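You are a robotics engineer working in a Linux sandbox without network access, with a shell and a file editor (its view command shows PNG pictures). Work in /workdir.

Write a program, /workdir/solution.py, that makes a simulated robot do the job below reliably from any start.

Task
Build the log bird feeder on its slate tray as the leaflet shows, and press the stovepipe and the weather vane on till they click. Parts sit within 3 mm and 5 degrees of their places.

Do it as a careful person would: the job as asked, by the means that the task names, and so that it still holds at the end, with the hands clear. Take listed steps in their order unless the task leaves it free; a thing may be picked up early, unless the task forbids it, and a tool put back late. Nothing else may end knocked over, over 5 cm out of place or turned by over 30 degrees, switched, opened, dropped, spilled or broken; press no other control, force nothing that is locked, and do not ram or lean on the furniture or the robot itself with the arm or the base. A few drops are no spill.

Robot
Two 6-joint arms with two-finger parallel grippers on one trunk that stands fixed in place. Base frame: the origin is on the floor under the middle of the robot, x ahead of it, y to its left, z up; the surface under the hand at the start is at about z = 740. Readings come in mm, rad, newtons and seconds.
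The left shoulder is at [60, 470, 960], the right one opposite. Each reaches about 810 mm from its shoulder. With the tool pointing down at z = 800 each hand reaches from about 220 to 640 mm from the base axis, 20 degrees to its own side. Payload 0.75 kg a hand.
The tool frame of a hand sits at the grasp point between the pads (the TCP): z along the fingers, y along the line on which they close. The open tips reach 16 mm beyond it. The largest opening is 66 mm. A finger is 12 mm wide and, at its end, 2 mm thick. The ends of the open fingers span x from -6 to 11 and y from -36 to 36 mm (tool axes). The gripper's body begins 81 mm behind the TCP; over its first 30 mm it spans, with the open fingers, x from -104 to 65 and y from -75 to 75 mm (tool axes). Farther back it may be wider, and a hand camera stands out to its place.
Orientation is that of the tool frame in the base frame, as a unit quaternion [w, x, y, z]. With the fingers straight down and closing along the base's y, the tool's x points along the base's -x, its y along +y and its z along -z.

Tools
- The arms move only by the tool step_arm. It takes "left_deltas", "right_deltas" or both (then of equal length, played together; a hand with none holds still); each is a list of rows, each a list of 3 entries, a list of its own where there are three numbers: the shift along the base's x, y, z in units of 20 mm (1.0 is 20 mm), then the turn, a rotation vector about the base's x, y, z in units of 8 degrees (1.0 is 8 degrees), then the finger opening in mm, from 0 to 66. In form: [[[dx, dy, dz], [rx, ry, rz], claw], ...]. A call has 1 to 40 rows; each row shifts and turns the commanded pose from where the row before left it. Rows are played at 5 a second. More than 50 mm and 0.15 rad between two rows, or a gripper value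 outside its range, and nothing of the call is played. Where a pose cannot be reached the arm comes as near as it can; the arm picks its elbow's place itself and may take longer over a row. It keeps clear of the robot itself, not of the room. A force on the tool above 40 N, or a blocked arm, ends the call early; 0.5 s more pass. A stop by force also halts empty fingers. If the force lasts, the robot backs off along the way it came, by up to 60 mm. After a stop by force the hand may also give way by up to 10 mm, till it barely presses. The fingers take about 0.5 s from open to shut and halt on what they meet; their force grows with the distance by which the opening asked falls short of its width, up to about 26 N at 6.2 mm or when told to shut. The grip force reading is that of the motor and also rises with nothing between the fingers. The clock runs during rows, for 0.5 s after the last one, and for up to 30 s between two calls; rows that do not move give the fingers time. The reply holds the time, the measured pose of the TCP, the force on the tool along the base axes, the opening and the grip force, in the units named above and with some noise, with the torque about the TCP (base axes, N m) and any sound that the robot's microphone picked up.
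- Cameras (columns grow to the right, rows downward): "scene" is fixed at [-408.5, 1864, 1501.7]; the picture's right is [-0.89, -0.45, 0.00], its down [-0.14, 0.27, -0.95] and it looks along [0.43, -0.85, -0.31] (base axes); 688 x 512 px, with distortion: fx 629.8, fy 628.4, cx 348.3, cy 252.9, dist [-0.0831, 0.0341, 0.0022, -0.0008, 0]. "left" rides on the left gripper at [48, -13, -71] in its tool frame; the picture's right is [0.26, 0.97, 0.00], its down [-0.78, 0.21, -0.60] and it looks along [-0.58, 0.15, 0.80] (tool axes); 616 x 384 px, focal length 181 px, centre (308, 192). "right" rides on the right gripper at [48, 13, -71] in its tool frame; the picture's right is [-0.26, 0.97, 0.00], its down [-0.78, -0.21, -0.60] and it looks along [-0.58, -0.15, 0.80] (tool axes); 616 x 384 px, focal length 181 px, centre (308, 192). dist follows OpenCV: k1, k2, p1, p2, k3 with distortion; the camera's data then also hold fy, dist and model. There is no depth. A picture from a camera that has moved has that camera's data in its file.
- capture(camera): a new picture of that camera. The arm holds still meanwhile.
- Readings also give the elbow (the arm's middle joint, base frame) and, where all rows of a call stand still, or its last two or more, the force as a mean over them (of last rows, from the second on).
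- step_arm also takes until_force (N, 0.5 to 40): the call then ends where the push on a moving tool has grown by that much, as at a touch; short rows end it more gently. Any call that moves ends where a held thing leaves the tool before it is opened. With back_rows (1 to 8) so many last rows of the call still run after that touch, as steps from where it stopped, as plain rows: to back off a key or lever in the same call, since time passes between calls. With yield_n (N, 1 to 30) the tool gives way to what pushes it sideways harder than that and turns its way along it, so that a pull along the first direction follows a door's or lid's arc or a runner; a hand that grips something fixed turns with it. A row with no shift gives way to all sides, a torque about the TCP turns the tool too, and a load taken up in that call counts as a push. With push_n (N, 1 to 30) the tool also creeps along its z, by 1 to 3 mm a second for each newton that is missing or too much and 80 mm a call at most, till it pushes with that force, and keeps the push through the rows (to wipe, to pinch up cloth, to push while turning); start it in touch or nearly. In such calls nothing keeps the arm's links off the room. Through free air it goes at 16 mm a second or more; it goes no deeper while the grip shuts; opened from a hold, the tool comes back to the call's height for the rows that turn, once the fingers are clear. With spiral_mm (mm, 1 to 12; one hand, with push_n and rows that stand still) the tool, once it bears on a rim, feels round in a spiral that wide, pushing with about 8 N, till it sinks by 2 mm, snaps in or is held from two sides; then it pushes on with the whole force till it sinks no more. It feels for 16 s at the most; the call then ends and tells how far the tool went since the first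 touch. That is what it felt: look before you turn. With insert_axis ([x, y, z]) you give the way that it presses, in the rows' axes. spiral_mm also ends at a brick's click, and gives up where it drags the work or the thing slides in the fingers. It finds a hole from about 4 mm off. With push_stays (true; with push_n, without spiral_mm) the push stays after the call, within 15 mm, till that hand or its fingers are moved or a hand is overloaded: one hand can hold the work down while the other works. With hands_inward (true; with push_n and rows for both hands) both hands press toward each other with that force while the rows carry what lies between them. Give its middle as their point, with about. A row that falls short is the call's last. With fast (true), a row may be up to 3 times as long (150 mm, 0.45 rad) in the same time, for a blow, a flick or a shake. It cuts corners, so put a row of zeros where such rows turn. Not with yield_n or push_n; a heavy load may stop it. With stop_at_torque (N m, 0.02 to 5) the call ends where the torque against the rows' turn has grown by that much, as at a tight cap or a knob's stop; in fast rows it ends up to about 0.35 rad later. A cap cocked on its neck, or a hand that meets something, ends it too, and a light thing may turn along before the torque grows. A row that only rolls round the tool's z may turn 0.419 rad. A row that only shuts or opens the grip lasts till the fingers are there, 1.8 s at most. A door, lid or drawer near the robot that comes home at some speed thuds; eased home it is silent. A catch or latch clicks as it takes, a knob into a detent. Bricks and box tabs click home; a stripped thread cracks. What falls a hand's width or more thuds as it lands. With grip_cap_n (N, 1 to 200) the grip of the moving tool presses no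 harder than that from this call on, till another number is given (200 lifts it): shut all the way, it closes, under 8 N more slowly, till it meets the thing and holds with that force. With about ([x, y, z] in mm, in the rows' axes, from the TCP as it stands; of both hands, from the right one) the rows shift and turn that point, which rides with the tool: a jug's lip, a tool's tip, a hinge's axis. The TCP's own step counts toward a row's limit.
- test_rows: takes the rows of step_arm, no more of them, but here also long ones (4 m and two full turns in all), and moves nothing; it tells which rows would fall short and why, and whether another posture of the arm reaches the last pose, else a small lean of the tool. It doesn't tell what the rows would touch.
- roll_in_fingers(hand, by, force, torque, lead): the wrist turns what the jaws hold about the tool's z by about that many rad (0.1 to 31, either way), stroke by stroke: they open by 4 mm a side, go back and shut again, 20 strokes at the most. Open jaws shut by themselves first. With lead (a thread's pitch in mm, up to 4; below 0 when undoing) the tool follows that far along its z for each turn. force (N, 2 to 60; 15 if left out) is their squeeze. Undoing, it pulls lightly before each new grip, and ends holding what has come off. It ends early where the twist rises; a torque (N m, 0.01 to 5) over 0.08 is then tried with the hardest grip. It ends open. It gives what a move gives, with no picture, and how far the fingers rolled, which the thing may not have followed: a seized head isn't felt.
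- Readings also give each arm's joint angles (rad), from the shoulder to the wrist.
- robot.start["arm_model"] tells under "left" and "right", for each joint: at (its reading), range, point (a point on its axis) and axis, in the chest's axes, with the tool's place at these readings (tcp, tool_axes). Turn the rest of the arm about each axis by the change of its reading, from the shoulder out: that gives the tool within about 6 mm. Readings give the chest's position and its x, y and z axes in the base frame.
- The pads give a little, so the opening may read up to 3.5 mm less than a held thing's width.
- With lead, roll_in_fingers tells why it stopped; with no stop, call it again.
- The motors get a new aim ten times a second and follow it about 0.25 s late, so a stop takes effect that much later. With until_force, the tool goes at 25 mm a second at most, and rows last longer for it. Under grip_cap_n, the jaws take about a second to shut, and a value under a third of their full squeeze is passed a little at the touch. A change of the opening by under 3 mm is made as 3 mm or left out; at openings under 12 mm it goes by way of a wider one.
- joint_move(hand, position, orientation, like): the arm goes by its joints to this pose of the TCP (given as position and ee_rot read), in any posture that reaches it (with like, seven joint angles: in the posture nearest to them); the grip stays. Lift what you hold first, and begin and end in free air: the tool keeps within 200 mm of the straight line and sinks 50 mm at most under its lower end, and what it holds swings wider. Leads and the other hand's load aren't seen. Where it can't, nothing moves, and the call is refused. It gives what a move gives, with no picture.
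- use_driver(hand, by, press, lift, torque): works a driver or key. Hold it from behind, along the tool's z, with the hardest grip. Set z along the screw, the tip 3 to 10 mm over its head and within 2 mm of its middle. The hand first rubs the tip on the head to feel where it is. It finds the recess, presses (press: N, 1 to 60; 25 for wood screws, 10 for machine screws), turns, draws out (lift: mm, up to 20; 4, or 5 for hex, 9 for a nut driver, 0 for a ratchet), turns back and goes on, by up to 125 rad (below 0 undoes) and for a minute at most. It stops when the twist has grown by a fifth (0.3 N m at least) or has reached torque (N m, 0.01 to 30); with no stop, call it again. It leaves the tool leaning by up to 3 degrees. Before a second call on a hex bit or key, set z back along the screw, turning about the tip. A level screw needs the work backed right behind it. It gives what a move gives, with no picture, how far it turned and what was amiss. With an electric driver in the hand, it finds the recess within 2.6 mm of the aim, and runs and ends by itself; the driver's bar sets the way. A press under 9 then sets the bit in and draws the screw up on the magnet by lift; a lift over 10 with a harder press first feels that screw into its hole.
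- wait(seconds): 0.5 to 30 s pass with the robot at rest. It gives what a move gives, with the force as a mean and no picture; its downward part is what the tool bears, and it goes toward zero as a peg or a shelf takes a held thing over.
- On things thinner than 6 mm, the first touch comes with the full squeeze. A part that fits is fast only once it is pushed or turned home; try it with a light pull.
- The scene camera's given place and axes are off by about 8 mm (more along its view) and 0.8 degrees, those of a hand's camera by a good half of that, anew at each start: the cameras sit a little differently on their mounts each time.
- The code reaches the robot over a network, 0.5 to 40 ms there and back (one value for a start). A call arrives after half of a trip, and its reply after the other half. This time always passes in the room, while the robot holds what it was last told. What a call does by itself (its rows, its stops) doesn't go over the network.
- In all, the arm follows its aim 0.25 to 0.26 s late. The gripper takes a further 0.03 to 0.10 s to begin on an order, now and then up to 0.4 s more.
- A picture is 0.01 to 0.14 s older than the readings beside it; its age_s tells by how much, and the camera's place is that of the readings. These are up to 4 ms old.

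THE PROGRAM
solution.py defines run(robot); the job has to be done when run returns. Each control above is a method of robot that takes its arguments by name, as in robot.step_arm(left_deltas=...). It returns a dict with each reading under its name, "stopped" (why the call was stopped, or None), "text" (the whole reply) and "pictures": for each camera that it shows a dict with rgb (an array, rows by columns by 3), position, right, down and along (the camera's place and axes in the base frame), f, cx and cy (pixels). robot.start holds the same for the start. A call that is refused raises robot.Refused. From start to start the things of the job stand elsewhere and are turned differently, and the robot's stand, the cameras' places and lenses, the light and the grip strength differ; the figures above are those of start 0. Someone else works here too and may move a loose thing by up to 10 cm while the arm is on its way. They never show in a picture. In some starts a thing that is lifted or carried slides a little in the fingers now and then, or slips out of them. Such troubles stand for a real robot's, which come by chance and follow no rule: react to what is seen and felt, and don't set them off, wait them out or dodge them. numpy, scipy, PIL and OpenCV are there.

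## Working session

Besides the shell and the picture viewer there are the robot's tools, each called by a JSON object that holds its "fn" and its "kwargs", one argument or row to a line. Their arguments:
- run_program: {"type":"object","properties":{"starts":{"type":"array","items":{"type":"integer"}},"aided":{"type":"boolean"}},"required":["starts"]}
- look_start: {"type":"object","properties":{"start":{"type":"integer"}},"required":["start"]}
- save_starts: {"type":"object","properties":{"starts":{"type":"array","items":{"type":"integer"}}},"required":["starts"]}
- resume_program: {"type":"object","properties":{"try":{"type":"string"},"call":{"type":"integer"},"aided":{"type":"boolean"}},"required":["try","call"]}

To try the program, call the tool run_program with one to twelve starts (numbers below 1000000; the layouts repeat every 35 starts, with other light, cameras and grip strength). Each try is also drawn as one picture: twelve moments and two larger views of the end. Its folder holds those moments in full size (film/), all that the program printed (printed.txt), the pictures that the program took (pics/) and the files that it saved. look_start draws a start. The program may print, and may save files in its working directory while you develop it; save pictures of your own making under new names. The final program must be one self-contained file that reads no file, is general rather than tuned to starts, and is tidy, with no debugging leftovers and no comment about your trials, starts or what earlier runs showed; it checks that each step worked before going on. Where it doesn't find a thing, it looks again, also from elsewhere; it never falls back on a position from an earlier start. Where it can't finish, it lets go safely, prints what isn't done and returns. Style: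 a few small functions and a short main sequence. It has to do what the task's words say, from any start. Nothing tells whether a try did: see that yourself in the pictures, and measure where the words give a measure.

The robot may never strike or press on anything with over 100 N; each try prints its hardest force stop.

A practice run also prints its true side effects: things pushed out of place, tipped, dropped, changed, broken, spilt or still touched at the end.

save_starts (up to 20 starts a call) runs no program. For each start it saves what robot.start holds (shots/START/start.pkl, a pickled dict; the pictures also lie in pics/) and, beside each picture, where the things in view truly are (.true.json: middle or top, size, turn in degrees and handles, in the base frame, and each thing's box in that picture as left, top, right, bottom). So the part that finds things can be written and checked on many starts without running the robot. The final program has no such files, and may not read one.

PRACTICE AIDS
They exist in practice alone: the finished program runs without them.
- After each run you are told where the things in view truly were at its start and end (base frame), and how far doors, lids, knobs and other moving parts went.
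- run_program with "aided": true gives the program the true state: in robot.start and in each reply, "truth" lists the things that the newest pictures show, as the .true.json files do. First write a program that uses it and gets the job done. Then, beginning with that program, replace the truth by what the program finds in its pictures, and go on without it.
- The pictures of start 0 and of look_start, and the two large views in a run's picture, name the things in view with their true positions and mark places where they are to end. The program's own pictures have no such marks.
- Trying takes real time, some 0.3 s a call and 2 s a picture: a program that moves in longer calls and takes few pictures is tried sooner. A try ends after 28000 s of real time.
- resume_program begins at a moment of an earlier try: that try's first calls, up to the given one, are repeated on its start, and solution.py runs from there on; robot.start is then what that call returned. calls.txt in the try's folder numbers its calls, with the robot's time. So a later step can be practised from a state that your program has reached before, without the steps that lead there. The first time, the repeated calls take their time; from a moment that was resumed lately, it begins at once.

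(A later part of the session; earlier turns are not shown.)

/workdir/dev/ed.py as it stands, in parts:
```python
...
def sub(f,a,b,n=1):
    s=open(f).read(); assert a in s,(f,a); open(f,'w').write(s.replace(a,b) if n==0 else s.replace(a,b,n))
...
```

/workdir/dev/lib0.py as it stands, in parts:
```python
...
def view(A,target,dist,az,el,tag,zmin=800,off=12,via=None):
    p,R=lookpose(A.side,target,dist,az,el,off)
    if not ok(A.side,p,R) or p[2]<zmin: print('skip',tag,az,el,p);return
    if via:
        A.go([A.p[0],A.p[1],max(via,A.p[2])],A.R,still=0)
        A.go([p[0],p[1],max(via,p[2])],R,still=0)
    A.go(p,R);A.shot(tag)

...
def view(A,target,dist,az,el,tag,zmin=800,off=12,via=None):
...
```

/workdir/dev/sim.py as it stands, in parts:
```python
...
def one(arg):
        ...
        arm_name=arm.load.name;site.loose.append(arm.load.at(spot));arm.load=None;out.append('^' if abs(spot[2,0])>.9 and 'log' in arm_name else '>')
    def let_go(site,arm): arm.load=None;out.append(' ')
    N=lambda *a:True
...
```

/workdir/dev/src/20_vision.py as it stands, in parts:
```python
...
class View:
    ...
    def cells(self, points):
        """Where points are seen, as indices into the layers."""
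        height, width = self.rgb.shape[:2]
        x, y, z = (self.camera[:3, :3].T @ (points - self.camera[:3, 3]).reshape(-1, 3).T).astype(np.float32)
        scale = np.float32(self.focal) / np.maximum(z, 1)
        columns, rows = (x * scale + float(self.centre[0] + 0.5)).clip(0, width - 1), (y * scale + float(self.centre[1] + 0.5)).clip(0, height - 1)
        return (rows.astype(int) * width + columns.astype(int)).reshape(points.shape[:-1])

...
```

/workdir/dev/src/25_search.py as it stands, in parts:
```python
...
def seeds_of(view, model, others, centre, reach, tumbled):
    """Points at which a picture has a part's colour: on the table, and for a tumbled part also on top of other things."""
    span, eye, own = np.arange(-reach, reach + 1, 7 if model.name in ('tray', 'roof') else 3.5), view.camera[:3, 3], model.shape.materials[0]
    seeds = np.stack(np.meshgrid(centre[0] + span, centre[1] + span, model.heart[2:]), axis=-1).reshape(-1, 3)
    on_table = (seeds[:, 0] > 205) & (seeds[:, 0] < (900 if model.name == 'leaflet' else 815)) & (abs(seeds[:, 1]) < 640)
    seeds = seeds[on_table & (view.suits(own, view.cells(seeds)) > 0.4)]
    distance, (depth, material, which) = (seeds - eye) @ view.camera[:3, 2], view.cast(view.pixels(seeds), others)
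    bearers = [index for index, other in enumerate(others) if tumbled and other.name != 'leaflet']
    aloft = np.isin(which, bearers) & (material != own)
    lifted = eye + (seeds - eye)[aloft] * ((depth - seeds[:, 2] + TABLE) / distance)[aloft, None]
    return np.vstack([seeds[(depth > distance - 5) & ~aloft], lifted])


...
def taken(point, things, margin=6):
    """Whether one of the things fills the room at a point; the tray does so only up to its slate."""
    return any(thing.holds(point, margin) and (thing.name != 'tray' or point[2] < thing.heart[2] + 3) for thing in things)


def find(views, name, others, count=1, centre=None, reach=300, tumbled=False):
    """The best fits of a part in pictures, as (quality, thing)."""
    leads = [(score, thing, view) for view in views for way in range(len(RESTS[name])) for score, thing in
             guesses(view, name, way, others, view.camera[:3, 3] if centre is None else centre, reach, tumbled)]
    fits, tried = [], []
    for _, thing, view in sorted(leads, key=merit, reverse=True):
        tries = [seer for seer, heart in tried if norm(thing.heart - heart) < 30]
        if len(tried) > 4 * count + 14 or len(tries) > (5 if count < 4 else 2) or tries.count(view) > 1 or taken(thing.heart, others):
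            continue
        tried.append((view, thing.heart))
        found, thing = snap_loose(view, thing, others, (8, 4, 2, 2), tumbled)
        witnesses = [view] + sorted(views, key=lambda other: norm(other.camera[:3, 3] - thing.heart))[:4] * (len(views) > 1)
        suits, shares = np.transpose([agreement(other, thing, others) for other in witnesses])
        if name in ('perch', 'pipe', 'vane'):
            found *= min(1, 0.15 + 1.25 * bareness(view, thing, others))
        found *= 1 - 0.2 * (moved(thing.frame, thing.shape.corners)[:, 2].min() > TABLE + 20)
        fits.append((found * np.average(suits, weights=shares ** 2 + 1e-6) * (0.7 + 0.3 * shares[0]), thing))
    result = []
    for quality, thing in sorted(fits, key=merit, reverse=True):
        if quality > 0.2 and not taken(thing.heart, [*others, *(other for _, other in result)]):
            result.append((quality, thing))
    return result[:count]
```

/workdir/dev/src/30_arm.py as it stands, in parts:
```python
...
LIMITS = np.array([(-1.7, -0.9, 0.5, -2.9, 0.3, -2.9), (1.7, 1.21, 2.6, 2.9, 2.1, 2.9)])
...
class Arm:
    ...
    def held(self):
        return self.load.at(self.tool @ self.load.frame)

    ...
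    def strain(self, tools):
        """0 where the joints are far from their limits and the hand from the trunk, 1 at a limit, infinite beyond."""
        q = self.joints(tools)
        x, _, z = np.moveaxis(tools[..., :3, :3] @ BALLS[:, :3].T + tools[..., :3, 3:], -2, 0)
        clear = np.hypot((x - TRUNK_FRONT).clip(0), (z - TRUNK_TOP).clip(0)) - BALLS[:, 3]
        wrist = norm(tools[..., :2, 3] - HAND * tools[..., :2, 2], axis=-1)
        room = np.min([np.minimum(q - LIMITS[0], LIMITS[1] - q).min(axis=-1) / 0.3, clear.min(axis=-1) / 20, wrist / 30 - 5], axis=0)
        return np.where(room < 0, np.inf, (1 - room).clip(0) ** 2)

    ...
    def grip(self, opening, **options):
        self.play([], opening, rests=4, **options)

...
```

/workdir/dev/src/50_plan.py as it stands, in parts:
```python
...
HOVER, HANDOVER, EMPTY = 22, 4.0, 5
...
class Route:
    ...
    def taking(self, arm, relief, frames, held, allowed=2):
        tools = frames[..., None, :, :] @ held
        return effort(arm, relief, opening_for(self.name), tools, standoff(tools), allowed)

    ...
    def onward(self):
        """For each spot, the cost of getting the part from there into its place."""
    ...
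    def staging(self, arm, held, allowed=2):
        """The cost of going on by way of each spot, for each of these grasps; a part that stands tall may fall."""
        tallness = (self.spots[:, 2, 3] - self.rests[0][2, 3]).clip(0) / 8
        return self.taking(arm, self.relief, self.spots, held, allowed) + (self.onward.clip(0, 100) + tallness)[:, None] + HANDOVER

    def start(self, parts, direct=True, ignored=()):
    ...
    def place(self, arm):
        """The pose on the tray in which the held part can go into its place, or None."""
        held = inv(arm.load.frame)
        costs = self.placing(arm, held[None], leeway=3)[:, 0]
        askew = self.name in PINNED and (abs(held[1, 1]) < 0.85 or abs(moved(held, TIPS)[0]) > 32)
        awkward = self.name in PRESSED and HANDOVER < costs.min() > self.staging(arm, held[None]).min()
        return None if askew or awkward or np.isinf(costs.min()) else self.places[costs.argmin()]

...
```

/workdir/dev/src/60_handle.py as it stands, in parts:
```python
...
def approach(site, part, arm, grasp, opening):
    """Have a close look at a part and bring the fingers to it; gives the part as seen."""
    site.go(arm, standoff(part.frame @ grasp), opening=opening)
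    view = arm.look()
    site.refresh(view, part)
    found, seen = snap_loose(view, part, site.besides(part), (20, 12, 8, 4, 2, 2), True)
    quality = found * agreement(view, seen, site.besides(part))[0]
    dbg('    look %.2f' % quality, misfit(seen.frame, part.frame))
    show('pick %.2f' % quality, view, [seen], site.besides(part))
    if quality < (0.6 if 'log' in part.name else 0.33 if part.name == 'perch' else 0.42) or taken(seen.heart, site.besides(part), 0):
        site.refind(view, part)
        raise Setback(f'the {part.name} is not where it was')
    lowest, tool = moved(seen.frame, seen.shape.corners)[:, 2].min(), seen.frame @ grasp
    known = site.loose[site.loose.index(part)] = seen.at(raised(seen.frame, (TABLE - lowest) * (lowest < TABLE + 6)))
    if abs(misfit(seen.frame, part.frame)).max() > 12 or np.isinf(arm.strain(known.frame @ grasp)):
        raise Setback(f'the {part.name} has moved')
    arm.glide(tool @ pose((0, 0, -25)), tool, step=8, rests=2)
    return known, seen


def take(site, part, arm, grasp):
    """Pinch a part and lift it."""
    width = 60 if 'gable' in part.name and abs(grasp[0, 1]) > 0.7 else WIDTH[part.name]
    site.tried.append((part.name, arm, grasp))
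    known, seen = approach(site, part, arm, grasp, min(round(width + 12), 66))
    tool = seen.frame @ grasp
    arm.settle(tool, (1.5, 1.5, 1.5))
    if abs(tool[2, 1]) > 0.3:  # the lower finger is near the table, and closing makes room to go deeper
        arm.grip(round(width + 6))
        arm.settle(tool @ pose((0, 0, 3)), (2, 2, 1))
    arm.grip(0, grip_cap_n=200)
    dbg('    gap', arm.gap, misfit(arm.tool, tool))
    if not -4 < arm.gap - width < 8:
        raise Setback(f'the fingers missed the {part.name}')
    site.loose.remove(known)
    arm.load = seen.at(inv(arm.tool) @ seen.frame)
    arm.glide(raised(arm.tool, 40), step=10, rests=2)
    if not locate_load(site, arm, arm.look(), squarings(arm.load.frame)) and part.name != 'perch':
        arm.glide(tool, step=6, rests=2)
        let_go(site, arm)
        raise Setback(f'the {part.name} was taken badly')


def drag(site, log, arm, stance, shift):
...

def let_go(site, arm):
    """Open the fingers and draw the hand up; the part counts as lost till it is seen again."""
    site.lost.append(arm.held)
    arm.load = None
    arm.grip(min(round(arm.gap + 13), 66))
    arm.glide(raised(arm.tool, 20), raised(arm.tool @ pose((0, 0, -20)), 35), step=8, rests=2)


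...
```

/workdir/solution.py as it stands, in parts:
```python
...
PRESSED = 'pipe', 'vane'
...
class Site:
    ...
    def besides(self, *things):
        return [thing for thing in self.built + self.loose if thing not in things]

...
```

View /tmp/a.png

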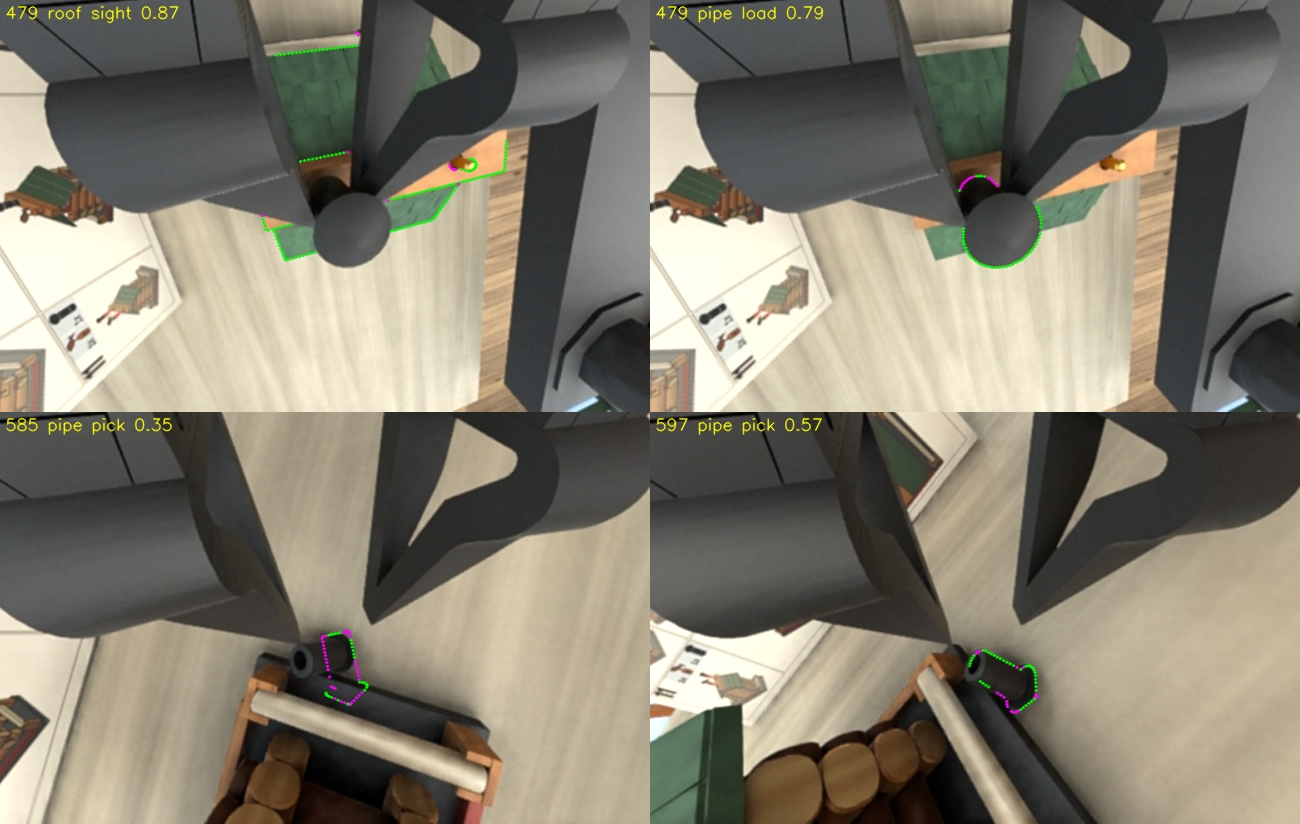

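```bash
cd /workdir/dev; cat > e_.py <<'E'
from ed import *
sub('60_handle.py','''def let_go(site, arm):
    """Open the fingers and draw the hand up; the part counts as lost till it is seen again."""
    site.lost.append(arm.held)
    arm.load = None
    arm.grip(min(round(arm.gap + 13), 66))
''','''def let_go(site, arm, room=13):
    """Open the fingers and draw the hand up; the part counts as lost till it is seen again."""
    site.lost.append(arm.held)
    arm.load = None
    arm.grip(min(round(arm.gap + room), 66))
''')
sub('60_handle.py','''            raise
    let_go(site, arm)
    return True
''','''            raise
    let_go(site, arm, 32 if route.name in PRESSED else 13)  # the pipe's cap and the fish overhang the fingers
    return True
''')
sub('20_vision.py','''        columns, rows = (x * scale + float(self.centre[0] + 0.5)).clip(0, width - 1), (y * scale + float(self.centre[1] + 0.5)).clip(0, height - 1)
''','''        columns = (x * scale + float(self.centre[0] + 0.5)).clip(0, width - 1)
        rows = (y * scale + float(self.centre[1] + 0.5)).clip(0, height - 1)
''')
sub('25_search.py','''    span, eye, own = np.arange(-reach, reach + 1, 7 if model.name in ('tray', 'roof') else 3.5), view.camera[:3, 3], model.shape.materials[0]
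''','''    span = np.arange(-reach, reach + 1, 7 if model.name in ('tray', 'roof') else 3.5)
    eye, own = view.camera[:3, 3], model.shape.materials[0]
''')
sub('25_search.py','''        if len(tried) > 4 * count + 14 or len(tries) > (5 if count < 4 else 2) or tries.count(view) > 1 or taken(thing.heart, others):
''','''        enough = len(tried) > 4 * count + 14 or len(tries) > (5 if count < 4 else 2) or tries.count(view) > 1
        if enough or taken(thing.heart, others):
''')
sub('30_arm.py','''        room = np.min([np.minimum(q - LIMITS[0], LIMITS[1] - q).min(axis=-1) / 0.3, clear.min(axis=-1) / 20, wrist / 30 - 5], axis=0)
''','''        travel = np.minimum(q - LIMITS[0], LIMITS[1] - q).min(axis=-1)
        room = np.min([travel / 0.3, clear.min(axis=-1) / 20, wrist / 30 - 5], axis=0)
''')
sub('50_plan.py','''        return self.taking(arm, self.relief, self.spots, held, allowed) + (self.onward.clip(0, 100) + tallness)[:, None] + HANDOVER
''','''        rest = self.onward.clip(0, 100) + tallness + HANDOVER
        return self.taking(arm, self.relief, self.spots, held, allowed) + rest[:, None]
''')
sub('60_handle.py','''    if quality < (0.6 if 'log' in part.name else 0.33 if part.name == 'perch' else 0.42) or taken(seen.heart, site.besides(part), 0):
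''','''    needed = 0.6 if 'log' in part.name else 0.33 if part.name == 'perch' else 0.42
    if quality < needed or taken(seen.heart, site.besides(part), 0):
''')
sub('50_plan.py',"HANDOVER < costs.min() > self.staging(arm, held[None]).min()","costs.min() > HANDOVER and costs.min() > self.staging(arm, held[None]).min()")
E
python e_.py; cd /workdir; python dev/build.py final; awk 'length>130' solution.py; python -m pyflakes solution.py 2>&1 | head; grep -nE "dbg|show\(|open\(|pickle|/workdir" solution.py; python -c "import solution"; head -42 solution.py; LAST=1 OMP_NUM_THREADS=1 python dev/sim.py 1 12 20 23 | cut -c1-100; rm -f dbg.txt
```

```text
1845 lines; longest 130
python3.13: No module named pyflakes
from collections import Counter
from contextlib import contextmanager, suppress
from functools import cache, cached_property
from itertools import product
from operator import itemgetter

import cv2
import numpy as np
from numpy.linalg import inv, norm
from scipy.ndimage import distance_transform_edt, maximum_filter1d
from scipy.optimize import least_squares
from scipy.spatial import ConvexHull
from scipy.spatial.transform import Rotation

TABLE = 740.0
merit = itemgetter(0)

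# Ranges of log(red / green), log(blue / green) and log(green), each relative to the table's colour.
COLOURS = {
    'table': [(-0.08, 0.06), (-0.08, 0.10), (-1.6, 0.8)],
    'pine': [(0.15, 0.55), (-0.70, -0.18), (-1.6, 0.5)],
    'walnut': [(0.15, 0.50), (-0.30, 0.02), (-2.0, 0.0)],
    'grain': [(0.03, 0.25), (-0.50, -0.10), (-1.8, 0.0)],
    'birch': [(-0.08, 0.06), (-0.12, 0.10), (-0.8, 1.0)],
    'slate': [(-0.22, -0.06), (0.10, 0.28), (-1.8, 0.0)],
    'red': [(0.45, 1.30), (-0.20, 0.18), (-2.2, -0.1)],
    'green': [(-0.80, -0.22), (-0.25, 0.15), (-2.2, 0.1)],
    'brass': [(-0.05, 0.45), (-1.30, -0.15), (-1.8, 0.9)],
    'copper': [(0.28, 1.00), (-1.20, -0.25), (-1.8, 0.6)],
    'black': [(-0.25, 0.05), (-0.02, 0.32), (-3.5, -0.6)],
    'iron': [(-0.25, 0.30), (-0.15, 0.32), (-3.5, -0.6)],
    'ink': [(-0.40, 0.60), (-0.60, 0.25), (-3.0, -0.4)],
    'hole': [(-0.20, 0.80), (-0.90, 0.25), (-4.0, -0.45)],
    'finger': [(-0.25, 0.15), (-0.10, 0.35), (-3.5, -0.4)],
}
MATERIAL = {name: index for index, name in enumerate(COLOURS)}
PALETTE = np.array(list(COLOURS.values()), np.float32)


# ---------------------------------------------------------------- poses

X, Y, Z = np.eye(3)
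multiprocessing.pool.RemoteTraceback: 
"""
Traceback (most recent call last):
  File "/workdir/dev/sim.py", line 39, in one
    while len(site.built)<20: install(site)
                              ~~~~~~~^^^^^^
  File "/workdir/dev/src/60_handle.py", line 431, in install
    if deliver(site, arm, deliveries <= 2) and name not in PINNED:
       ~~~~~~~^^^^^^^^^^^^^^^^^^^^^^^^^^^^
  File "/workdir/dev/src/60_handle.py", line 407, in deliver
    let_go(site, arm, 32 if route.name in PRESSED else 13)  # the pipe's cap and the fish overhang the fingers
    ~~~~~~^^^^^^^^^^^^^^^^^^^^^^^^^^^^^^^^^^^^^^^^^^^^^^^^
TypeError: one.<locals>.let_go() takes 2 positional arguments but 3 were given
"""

The above exception was the direct cause of the following exception:

Traceback (most recent call last):
  File "/workdir/dev/sim.py", line 45, in <module>
    for r in p.imap(one,[(n,int(sys.argv[1])) for n in ns]): print(r,flush=True)
             ~~~~~~^^^^^^^^^^^^^^^^^^^^^^^^^^^^^^^^^^^^^^^^
TypeError: one.<locals>.let_go() takes 2 positional arguments but 3 were given
```

```bash
cd /workdir; sed -i 's/def let_go(site,arm):/def let_go(site,arm,room=0):/' dev/sim.py; LAST=1 OMP_NUM_THREADS=1 python dev/sim.py 1 12 20 23 | cut -c1-100; rm -f dbg.txt; cp solution.py dev/final_a.py
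```

```text
12   4s I[11.5/4.3]>I(96) v>v(104)  | 
20   4s I[20.0/10.9](102) v>v(103)  | 
23   4s I[12.2/5.1]>I(96) v>v(104)  | 
```

{"fn": "run_program", "kwargs": {
  "starts": [7097,7098,7099,7100,7101,7102,7103,7104]
}}

```text
start 7097: the program ran to its end; ended at 1239 s after 558 calls; force stops 0; side effects: none; picture: runs/046_start7097/film.png
truly, at the start (base frame, mm): birch perch middle [283.0, -56.0, 746.0], turned 97.0 degrees; birch perch middle [387.0, -21.0, 746.0], turned -97.0 degrees; long log middle [281.0, 386.0, 752.0], turned -88.0 degrees; long log middle [354.0, 415.0, 752.0], turned 115.0 degrees; short log middle [306.0, 99.0, 752.0], turned -111.0 degrees; short log middle [367.0, 150.0, 752.0], turned -94.0 degrees; long log middle [447.0, 371.0, 752.0], turned -88.0 degrees; long log middle [567.0, 345.0, 752.0], turned -89.0 degrees; short log middle [442.0, 198.0, 752.0], turned -97.0 degrees; short log middle [501.0, 197.0, 752.0], turned -82.0 degrees; long log middle [672.0, 491.0, 752.0], turned -171.0 degrees; long log middle [648.0, 358.0, 752.0], turned 90.0 degrees; short log middle [565.0, 194.0, 752.0], turned -87.0 degrees; short log middle [652.0, 148.0, 752.0], turned -81.0 degrees; red gable middle [525.0, -212.0, 789.0], turned -92.0 degrees; green gable middle [628.0, -211.0, 789.0], turned -93.0 degrees
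truly, at the end (base frame, mm): birch perch middle [505.0, -93.0, 776.0], turned 0.0 degrees; birch perch middle [505.0, 93.0, 776.0], turned 0.0 degrees; long log middle [539.0, 1.0, 789.0], turned 90.0 degrees; long log middle [469.0, 0.0, 789.0], turned -90.0 degrees; short log middle [504.0, -45.0, 778.0], turned 180.0 degrees; short log middle [504.0, -46.0, 801.0], turned 180.0 degrees; long log middle [539.0, 1.0, 766.0], turned -90.0 degrees; long log middle [469.0, 1.0, 766.0], turned -90.0 degrees; short log middle [504.0, 46.0, 801.0], turned 0.0 degrees; short log middle [504.0, 44.0, 778.0], turned 0.0 degrees; long log middle [539.0, 1.0, 813.0], turned 90.0 degrees; long log middle [469.0, 0.0, 813.0], turned 90.0 degrees; short log middle [504.0, -46.0, 825.0], turned 0.0 degrees; short log middle [504.0, 45.0, 825.0], turned 0.0 degrees; red gable middle [469.0, 0.0, 875.0], turned -90.0 degrees; green gable middle [539.0, -1.0, 875.0], turned -90.0 degrees

start 7098: the program ran to its end; ended at 1084 s after 504 calls; force stops 0; side effects: none; picture: runs/046_start7098/film.png
truly, at the start (base frame, mm): birch perch middle [597.0, 35.0, 746.0], turned 106.0 degrees; birch perch middle [280.0, 52.0, 746.0], turned -102.0 degrees; long log middle [274.0, 399.0, 752.0], turned -85.0 degrees; long log middle [334.0, 443.0, 752.0], turned -97.0 degrees; short log middle [266.0, 253.0, 752.0], turned -98.0 degrees; short log middle [324.0, 274.0, 752.0], turned -92.0 degrees; long log middle [393.0, 432.0, 752.0], turned -92.0 degrees; long log middle [438.0, 422.0, 752.0], turned -87.0 degrees; short log middle [383.0, 268.0, 752.0], turned -87.0 degrees; short log middle [430.0, 262.0, 752.0], turned 94.0 degrees; long log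 middle [527.0, 488.0, 752.0], turned -115.0 degrees; long log middle [752.0, 463.0, 752.0], turned -45.0 degrees; short log middle [589.0, 199.0, 752.0], turned -94.0 degrees; short log middle [610.0, 339.0, 752.0], turned 75.0 degrees; red gable middle [453.0, -154.0, 789.0], turned -101.0 degrees; green gable middle [537.0, -206.0, 789.0], turned -76.0 degrees
truly, at the end (base frame, mm): birch perch middle [456.0, 143.0, 776.0], turned -180.0 degrees; birch perch middle [455.0, -44.0, 776.0], turned -180.0 degrees; long log middle [491.0, 50.0, 813.0], turned 90.0 degrees; long log middle [421.0, 50.0, 789.0], turned -90.0 degrees; short log middle [456.0, 94.0, 801.0], turned -180.0 degrees; short log middle [456.0, 4.0, 778.0], turned -179.0 degrees; long log middle [490.0, 50.0, 766.0], turned 90.0 degrees; long log middle [491.0, 49.0, 789.0], turned -90.0 degrees; short log middle [456.0, 5.0, 801.0], turned -180.0 degrees; short log middle [456.0, 95.0, 778.0], turned -180.0 degrees; long log middle [421.0, 49.0, 766.0], turned -90.0 degrees; long log middle [421.0, 49.0, 813.0], turned -90.0 degrees; short log middle [455.0, 94.0, 825.0], turned 0.0 degrees; short log middle [454.0, 6.0, 825.0], turned 0.0 degrees; red gable middle [420.0, 50.0, 875.0], turned -90.0 degrees; green gable middle [491.0, 51.0, 875.0], turned -90.0 degrees

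start 7099: the program ran to its end; ended at 1342 s after 621 calls; force stops 0; side effects: feeder roof on the floor; picture: runs/046_start7099/film.png
truly, at the start (base frame, mm): birch perch middle [305.0, -30.0, 746.0], turned -102.0 degrees; birch perch middle [367.0, -69.0, 746.0], turned -79.0 degrees; long log middle [307.0, 309.0, 752.0], turned -80.0 degrees; long log middle [363.0, 359.0, 752.0], turned -87.0 degrees; short log middle [299.0, 164.0, 752.0], turned -106.0 degrees; short log middle [366.0, 181.0, 752.0], turned 84.0 degrees; long log middle [433.0, 341.0, 752.0], turned -79.0 degrees; long log middle [499.0, 349.0, 752.0], turned -98.0 degrees; short log middle [486.0, 185.0, 752.0], turned -43.0 degrees; short log middle [385.0, 499.0, 752.0], turned 147.0 degrees; long log middle [550.0, 357.0, 752.0], turned -88.0 degrees; long log middle [639.0, 147.0, 752.0], turned 103.0 degrees; short log middle [680.0, 292.0, 752.0], turned 153.0 degrees; short log middle [677.0, 415.0, 752.0], turned -118.0 degrees; red gable middle [447.0, -209.0, 789.0], turned -92.0 degrees; green gable middle [585.0, -230.0, 789.0], turned -70.0 degrees
truly, at the end (base frame, mm): birch perch middle [504.0, -91.0, 776.0], turned -180.0 degrees; birch perch middle [503.0, 96.0, 776.0], turned 0.0 degrees; long log middle [538.0, 3.0, 789.0], turned 90.0 degrees; long log middle [468.0, 3.0, 789.0], turned 90.0 degrees; short log middle [503.0, -42.0, 778.0], turned -180.0 degrees; short log middle [503.0, 48.0, 778.0], turned 0.0 degrees; long log middle [538.0, 3.0, 813.0], turned 90.0 degrees; long log middle [538.0, 3.0, 766.0], turned 90.0 degrees; short log middle [502.0, 48.0, 825.0], turned 0.0 degrees; short log middle [503.0, -43.0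, 801.0], turned 0.0 degrees; long log middle [468.0, 3.0, 766.0], turned -90.0 degrees; long log middle [468.0, 3.0, 813.0], turned 90.0 degrees; short log middle [503.0, 48.0, 801.0], turned 180.0 degrees; short log middle [502.0, -44.0, 825.0], turned -180.0 degrees; red gable middle [468.0, 2.0, 875.0], turned -91.0 degrees; green gable middle [537.0, 2.0, 875.0], turned -90.0 degrees
Stopped, because no roof was found. Not done: roof, pipe, vane.

start 7100: the program ran to its end; ended at 1199 s after 565 calls; force stops 0; side effects: none; picture: runs/046_start7100/film.png
truly, at the start (base frame, mm): birch perch middle [260.0, 18.0, 746.0], turned -107.0 degrees; birch perch middle [315.0, 15.0, 746.0], turned -86.0 degrees; long log middle [476.0, 216.0, 752.0], turned -119.0 degrees; long log middle [289.0, 361.0, 752.0], turned -58.0 degrees; short log middle [296.0, 219.0, 752.0], turned -102.0 degrees; short log middle [350.0, 219.0, 752.0], turned 88.0 degrees; long log middle [372.0, 382.0, 752.0], turned -82.0 degrees; long log middle [433.0, 409.0, 752.0], turned 80.0 degrees; short log middle [352.0, -8.0, 752.0], turned -86.0 degrees; short log middle [592.0, 31.0, 752.0], turned -80.0 degrees; long log middle [498.0, 377.0, 752.0], turned -89.0 degrees; long log middle [634.0, 342.0, 752.0], turned 143.0 degrees; short log middle [598.0, 448.0, 752.0], turned 171.0 degrees; short log middle [684.0, 215.0, 752.0], turned 178.0 degrees; red gable middle [459.0, -244.0, 789.0], turned -94.0 degrees; green gable middle [529.0, -211.0, 789.0], turned -109.0 degrees
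truly, at the end (base frame, mm): birch perch middle [455.0, 93.0, 776.0], turned 0.0 degrees; birch perch middle [457.0, -93.0, 776.0], turned -180.0 degrees; long log middle [422.0, 0.0, 766.0], turned -90.0 degrees; long log middle [491.0, 0.0, 813.0], turned 90.0 degrees; short log middle [456.0, -45.0, 801.0], turned -180.0 degrees; short log middle [456.0, 44.0, 778.0], turned 0.0 degrees; long log middle [422.0, 1.0, 789.0], turned 90.0 degrees; long log middle [491.0, 1.0, 789.0], turned -90.0 degrees; short log middle [457.0, -44.0, 778.0], turned -180.0 degrees; short log middle [455.0, -45.0, 825.0], turned 0.0 degrees; long log middle [490.0, 1.0, 766.0], turned -90.0 degrees; long log middle [421.0, 0.0, 813.0], turned 90.0 degrees; short log middle [456.0, 44.0, 801.0], turned -180.0 degrees; short log middle [455.0, 46.0, 825.0], turned -179.0 degrees; red gable middle [421.0, -1.0, 875.0], turned 90.0 degrees; green gable middle [491.0, 1.0, 875.0], turned -90.0 degrees

start 7101: the program ran to its end; ended at 1069 s after 484 calls; force stops 0; side effects: none; picture: runs/046_start7101/film.png
truly, at the start (base frame, mm): birch perch middle [311.0, 3.0, 746.0], turned -76.0 degrees; birch perch middle [268.0, 131.0, 746.0], turned -48.0 degrees; long log middle [255.0, 430.0, 752.0], turned -77.0 degrees; long log middle [322.0, 435.0, 752.0], turned -95.0 degrees; short log middle [245.0, 273.0, 752.0], turned -75.0 degrees; short log middle [317.0, 265.0, 752.0], turned -101.0 degrees; long log middle [382.0, 438.0, 752.0], turned -86.0 degrees; long log middle [478.0, 411.0, 752.0], turned -79.0 degrees; short log middle [396.0, 280.0, 752.0], turned -90.0 degrees; short log middle [446.0, 249.0, 752.0], turned -97.0 degrees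; long log middle [682.0, 279.0, 752.0], turned -38.0 degrees; long log middle [710.0, 411.0, 752.0], turned 127.0 degrees; short log middle [494.0, 242.0, 752.0], turned -90.0 degrees; short log middle [557.0, 269.0, 752.0], turned -80.0 degrees; red gable middle [443.0, -193.0, 789.0], turned -89.0 degrees; green gable middle [503.0, -141.0, 789.0], turned -90.0 degrees
truly, at the end (base frame, mm): birch perch middle [455.0, -43.0, 776.0], turned 0.0 degrees; birch perch middle [455.0, 143.0, 776.0], turned 0.0 degrees; long log middle [490.0, 49.0, 813.0], turned 90.0 degrees; long log middle [489.0, 50.0, 789.0], turned 90.0 degrees; short log middle [454.0, 95.0, 825.0], turned -180.0 degrees; short log middle [454.0, 5.0, 801.0], turned -180.0 degrees; long log middle [420.0, 50.0, 766.0], turned 90.0 degrees; long log middle [489.0, 51.0, 766.0], turned -90.0 degrees; short log middle [455.0, 95.0, 778.0], turned 180.0 degrees; short log middle [454.0, 96.0, 801.0], turned 180.0 degrees; long log middle [419.0, 49.0, 789.0], turned -90.0 degrees; long log middle [419.0, 50.0, 813.0], turned 90.0 degrees; short log middle [454.0, 5.0, 825.0], turned 0.0 degrees; short log middle [454.0, 4.0, 778.0], turned 0.0 degrees; red gable middle [420.0, 50.0, 875.0], turned 90.0 degrees; green gable middle [491.0, 50.0, 875.0], turned -90.0 degrees

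start 7102: the program ran to its end; ended at 1185 s after 550 calls; force stops 0; side effects: none; picture: runs/046_start7102/film.png
truly, at the start (base frame, mm): birch perch middle [299.0, -36.0, 746.0], turned -100.0 degrees; birch perch middle [368.0, -67.0, 746.0], turned -75.0 degrees; long log middle [341.0, 427.0, 752.0], turned -83.0 degrees; long log middle [439.0, 388.0, 752.0], turned -93.0 degrees; short log middle [300.0, 167.0, 752.0], turned -104.0 degrees; short log middle [373.0, 175.0, 752.0], turned -109.0 degrees; long log middle [675.0, 363.0, 752.0], turned -114.0 degrees; long log middle [501.0, 386.0, 752.0], turned -90.0 degrees; short log middle [438.0, 207.0, 752.0], turned -94.0 degrees; short log middle [498.0, 215.0, 752.0], turned -101.0 degrees; long log middle [554.0, 350.0, 752.0], turned 88.0 degrees; long log middle [602.0, 370.0, 752.0], turned -96.0 degrees; short log middle [595.0, 200.0, 752.0], turned -102.0 degrees; short log middle [623.0, 57.0, 752.0], turned -88.0 degrees; red gable middle [509.0, -224.0, 789.0], turned -91.0 degrees; green gable middle [564.0, -234.0, 789.0], turned -101.0 degrees
truly, at the end (base frame, mm): birch perch middle [504.0, -93.0, 776.0], turned -180.0 degrees; birch perch middle [505.0, 93.0, 776.0], turned 0.0 degrees; long log middle [470.0, 1.0, 766.0], turned 90.0 degrees; long log middle [539.0, -1.0, 766.0], turned -90.0 degrees; short log middle [505.0, -46.0, 778.0], turned 180.0 degrees; short log middle [506.0, -45.0, 825.0], turned -180.0 degrees; long log middle [471.0, -1.0, 813.0], turned -90.0 degrees; long log middle [540.0, -1.0, 789.0], turned -90.0 degrees; short log middle [506.0, -45.0, 801.0], turned 1.0 degrees; short log middle [505.0, 45.0, 778.0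], turned 0.0 degrees; long log middle [471.0, -1.0, 789.0], turned 90.0 degrees; long log middle [540.0, 0.0, 813.0], turned -90.0 degrees; red gable middle [470.0, 1.0, 875.0], turned -90.0 degrees; green gable middle [540.0, -1.0, 875.0], turned -91.0 degrees; shingled roof middle [506.0, 0.0, 882.0], turned -91.0 degrees; stovepipe middle [540.0, -1.0, 936.0], turned 154.0 degrees

start 7103: the program ran to its end; ended at 1134 s after 533 calls; force stops 0; side effects: none; picture: runs/046_start7103/film.png
truly, at the start (base frame, mm): birch perch middle [240.0, -58.0, 746.0], turned 87.0 degrees; birch perch middle [332.0, -46.0, 746.0], turned 117.0 degrees; long log middle [243.0, 300.0, 752.0], turned -85.0 degrees; long log middle [296.0, 405.0, 752.0], turned -88.0 degrees; short log middle [293.0, 120.0, 752.0], turned 160.0 degrees; short log middle [307.0, 224.0, 752.0], turned -91.0 degrees; long log middle [375.0, 406.0, 752.0], turned -90.0 degrees; long log middle [427.0, 403.0, 752.0], turned -89.0 degrees; short log middle [388.0, 261.0, 752.0], turned -98.0 degrees; short log middle [569.0, 222.0, 752.0], turned -75.0 degrees; long log middle [494.0, 362.0, 752.0], turned 95.0 degrees; long log middle [566.0, 503.0, 752.0], turned 105.0 degrees; short log middle [738.0, 332.0, 752.0], turned -83.0 degrees; short log middle [582.0, 61.0, 752.0], turned -118.0 degrees; red gable middle [456.0, -150.0, 789.0], turned -90.0 degrees; green gable middle [579.0, -167.0, 789.0], turned -97.0 degrees
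truly, at the end (base frame, mm): birch perch middle [455.0, 143.0, 776.0], turned 0.0 degrees; birch perch middle [456.0, -44.0, 776.0], turned 180.0 degrees; long log middle [420.0, 49.0, 813.0], turned -90.0 degrees; long log middle [490.0, 49.0, 813.0], turned 90.0 degrees; short log middle [454.0, 94.0, 778.0], turned 0.0 degrees; short log middle [454.0, 5.0, 778.0], turned 180.0 degrees; long log middle [420.0, 50.0, 789.0], turned 89.0 degrees; long log middle [489.0, 50.0, 766.0], turned -90.0 degrees; short log middle [454.0, 4.0, 801.0], turned 179.0 degrees; short log middle [454.0, 94.0, 801.0], turned 180.0 degrees; long log middle [490.0, 50.0, 789.0], turned 89.0 degrees; long log middle [420.0, 51.0, 766.0], turned 90.0 degrees; short log middle [455.0, 4.0, 825.0], turned -180.0 degrees; short log middle [456.0, 94.0, 825.0], turned 0.0 degrees; red gable middle [420.0, 49.0, 875.0], turned -89.0 degrees; green gable middle [491.0, 50.0, 875.0], turned -90.0 degrees

start 7104: the program ran to its end; ended at 1169 s after 530 calls; force stops 0; side effects: none; picture: runs/046_start7104/film.png
truly, at the start (base frame, mm): birch perch middle [255.0, 23.0, 746.0], turned 23.0 degrees; birch perch middle [518.0, -274.0, 746.0], turned 81.0 degrees; long log middle [206.0, 210.0, 752.0], turned -95.0 degrees; long log middle [279.0, 355.0, 752.0], turned -93.0 degrees; short log middle [251.0, -97.0, 752.0], turned 148.0 degrees; short log middle [273.0, 159.0, 752.0], turned -85.0 degrees; long log middle [335.0, 329.0, 752.0], turned -87.0 degrees; long log middle [395.0, 330.0, 752.0], turned -101.0 degrees; short log middle [327.0, 189.0, 752.0], turned -95.0 degrees; short log middle [379.0, 186.0, 752.0], turned -81.0 degrees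; long log middle [709.0, 243.0, 752.0], turned -65.0 degrees; long log middle [474.0, 308.0, 752.0], turned -71.0 degrees; short log middle [463.0, 138.0, 752.0], turned -55.0 degrees; short log middle [581.0, 199.0, 752.0], turned 115.0 degrees; red gable middle [371.0, -257.0, 789.0], turned -122.0 degrees; green gable middle [462.0, -276.0, 789.0], turned -81.0 degrees
truly, at the end (base frame, mm): birch perch middle [404.0, -143.0, 776.0], turned 0.0 degrees; birch perch middle [405.0, 43.0, 776.0], turned 0.0 degrees; long log middle [370.0, -49.0, 813.0], turned 89.0 degrees; long log middle [370.0, -49.0, 789.0], turned 90.0 degrees; short log middle [405.0, -96.0, 778.0], turned 0.0 degrees; short log middle [405.0, -96.0, 801.0], turned 180.0 degrees; long log middle [370.0, -50.0, 766.0], turned 90.0 degrees; long log middle [439.0, -49.0, 766.0], turned -90.0 degrees; short log middle [405.0, -5.0, 778.0], turned -180.0 degrees; short log middle [406.0, -4.0, 801.0], turned 180.0 degrees; long log middle [440.0, -50.0, 813.0], turned -91.0 degrees; long log middle [441.0, -51.0, 789.0], turned -90.0 degrees; short log middle [404.0, -5.0, 825.0], turned 0.0 degrees; short log middle [405.0, -96.0, 825.0], turned 180.0 degrees; red gable middle [369.0, -51.0, 875.0], turned -90.0 degrees; green gable middle [440.0, -51.0, 875.0], turned 91.0 degrees
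```

```bash
cd /workdir; ls runs/046_start7099 runs/046_start7099/film; ls runs/046_start7099/pics | grep png | tail -75 | tr '\n' ' '; cat dev/raw.py
```

```text
runs/046_start7099:
calls.txt
film
film.png
pics
printed.txt
solution.py

runs/046_start7099/film:
00_0s.png
01_45s.png
02_92s.png
03_130s.png
04_218s.png
05_309s.png
06_435s.png
07_610s.png
08_845s.png
09_996s.png
10_1166s.png
11_1342s.png
471_right.png 473_right.png 478_right.png 481_left.png 488_left.png 490_left.png 492_left.png 494_left.png 497_left.png 502_left.png 505_right.png 511_right.png 514_right.png 519_right.png 524_right.png 526_right.png 528_right.png 530_right.png 535_right.png 537_right.png 543_right.png 545_right.png 547_right.png 549_right.png 553_right.png 559_right.png 561_right.png 567_right.png 569_right.png 577_left.png 581_left.png 583_left.png 585_left.png 587_left.png 589_left.png 591_left.png 593_left.png 596_left.png 598_left.png 600_left.png 603_right.png 605_right.png 607_right.png 609_right.png 611_right.png 613_right.png 615_right.png 617_right.png 619_right.png 621_right.png 623_right.png 625_right.png 628_right.png 630_right.png 632_right.png 634_right.png 638_left.png 640_left.png 642_left.png 644_left.png 646_left.png 648_left.png 650_left.png 652_left.png 654_left.png 657_left.png 659_left.png 661_left.png 664_right.png 666_right.png 668_right.png 670_right.png 672_right.png 674_right.png 676_right.png import sys,glob,cv2,numpy as np,os
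run=sys.argv[1];a,b=int(sys.argv[2]),int(sys.argv[3])
fs=sorted([f for f in glob.glob(f'/workdir/runs/{run}/pics/*.png') if a<=int(os.path.basename(f).split('_')[0])<=b],key=lambda f:int(os.path.basename(f).split('_')[0]))
ims=[]
for f in fs:
    im=np.ascontiguousarray(np.clip(cv2.imread(f)[0:290,128:488][::-1,::-1]*1.3,0,255).astype(np.uint8));cv2.putText(im,os.path.basename(f)[:-4],(5,18),0,.55,(0,255,255),1,cv2.LINE_AA);ims.append(im)
c=4
while len(ims)%c: ims.append(ims[0]*0)
cv2.imwrite('/tmp/a.png',np.vstack([np.hstack(ims[i:i+c]) for i in range(0,len(ims),c)]));print(len(fs))
```

View /workdir/runs/046_start7099/film.png

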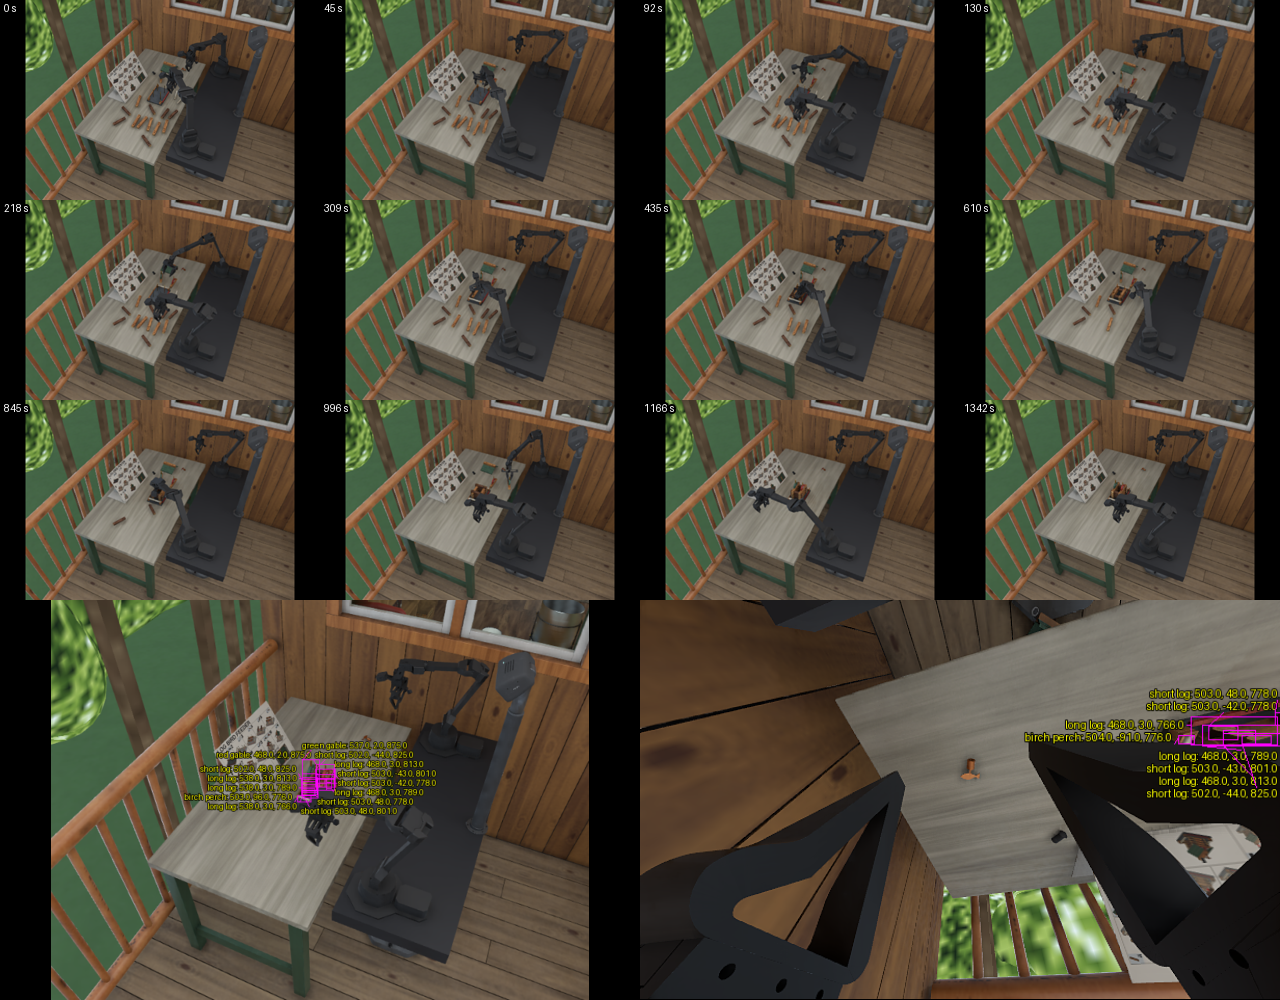

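```bash
cd /workdir; python dev/raw.py 046_start7099 540 584; awk '$2>990 && $2<1140' runs/046_start7099/calls.txt | cut -c1-100 | tr '\n' ';'
```

```text
12
462 995.6 s step_arm;463 995.6 s capture;464 998.6 s step_arm;465 999.9 s step_arm;466 1002.4 s step_arm;467 1004.4 s step_arm;468 1004.4 s capture;469 1007.1 s step_arm;470 1008.1 s step_arm;471 1009.6 s step_arm;472 1011.5 s step_arm;473 1011.5 s capture;474 1016.8 s step_arm;475 1016.8 s capture;476 1019.0 s step_arm;477 1019.0 s capture;478 1021.8 s step_arm;479 1021.8 s capture;480 1023.6 s step_arm;481 1025.1 s step_arm;482 1027.8 s step_arm;483 1035.6 s step_arm;484 1035.6 s capture;485 1043.9 s step_arm;486 1043.9 s capture;487 1046.8 s step_arm;488 1047.7 s step_arm;489 1049.2 s step_arm;490 1051.1 s step_arm;491 1051.1 s capture;492 1055.0 s step_arm;493 1055.0 s capture;494 1057.8 s step_arm;495 1057.8 s capture;496 1060.7 s step_arm;497 1060.7 s capture;498 1062.8 s step_arm;499 1064.1 s step_arm;500 1065.4 s step_arm;501 1065.4 s capture;502 1067.6 s step_arm;503 1068.7 s step_arm;504 1070.2 s step_arm;505 1072.7 s step_arm;506 1078.9 s step_arm;507 1078.9 s capture;508 1085.8 s step_arm;509 1085.8 s capture;510 1088.7 s step_arm;511 1089.7 s step_arm;512 1090.6 s step_arm;513 1092.1 s step_arm;514 1094.0 s step_arm;515 1094.0 s capture;516 1102.7 s step_arm;517 1102.7 s capture;518 1105.5 s step_arm;519 1106.4 s step_arm;520 1107.9 s step_arm;521 1110.4 s step_arm;522 1116.8 s step_arm;523 1121.7 s step_arm;524 1121.7 s capture;525 1124.2 s step_arm;526 1125.9 s step_arm;527 1132.5 s step_arm;528 1132.5 s capture;529 1136.5 s step_arm;530 1136.5 s capture;
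```

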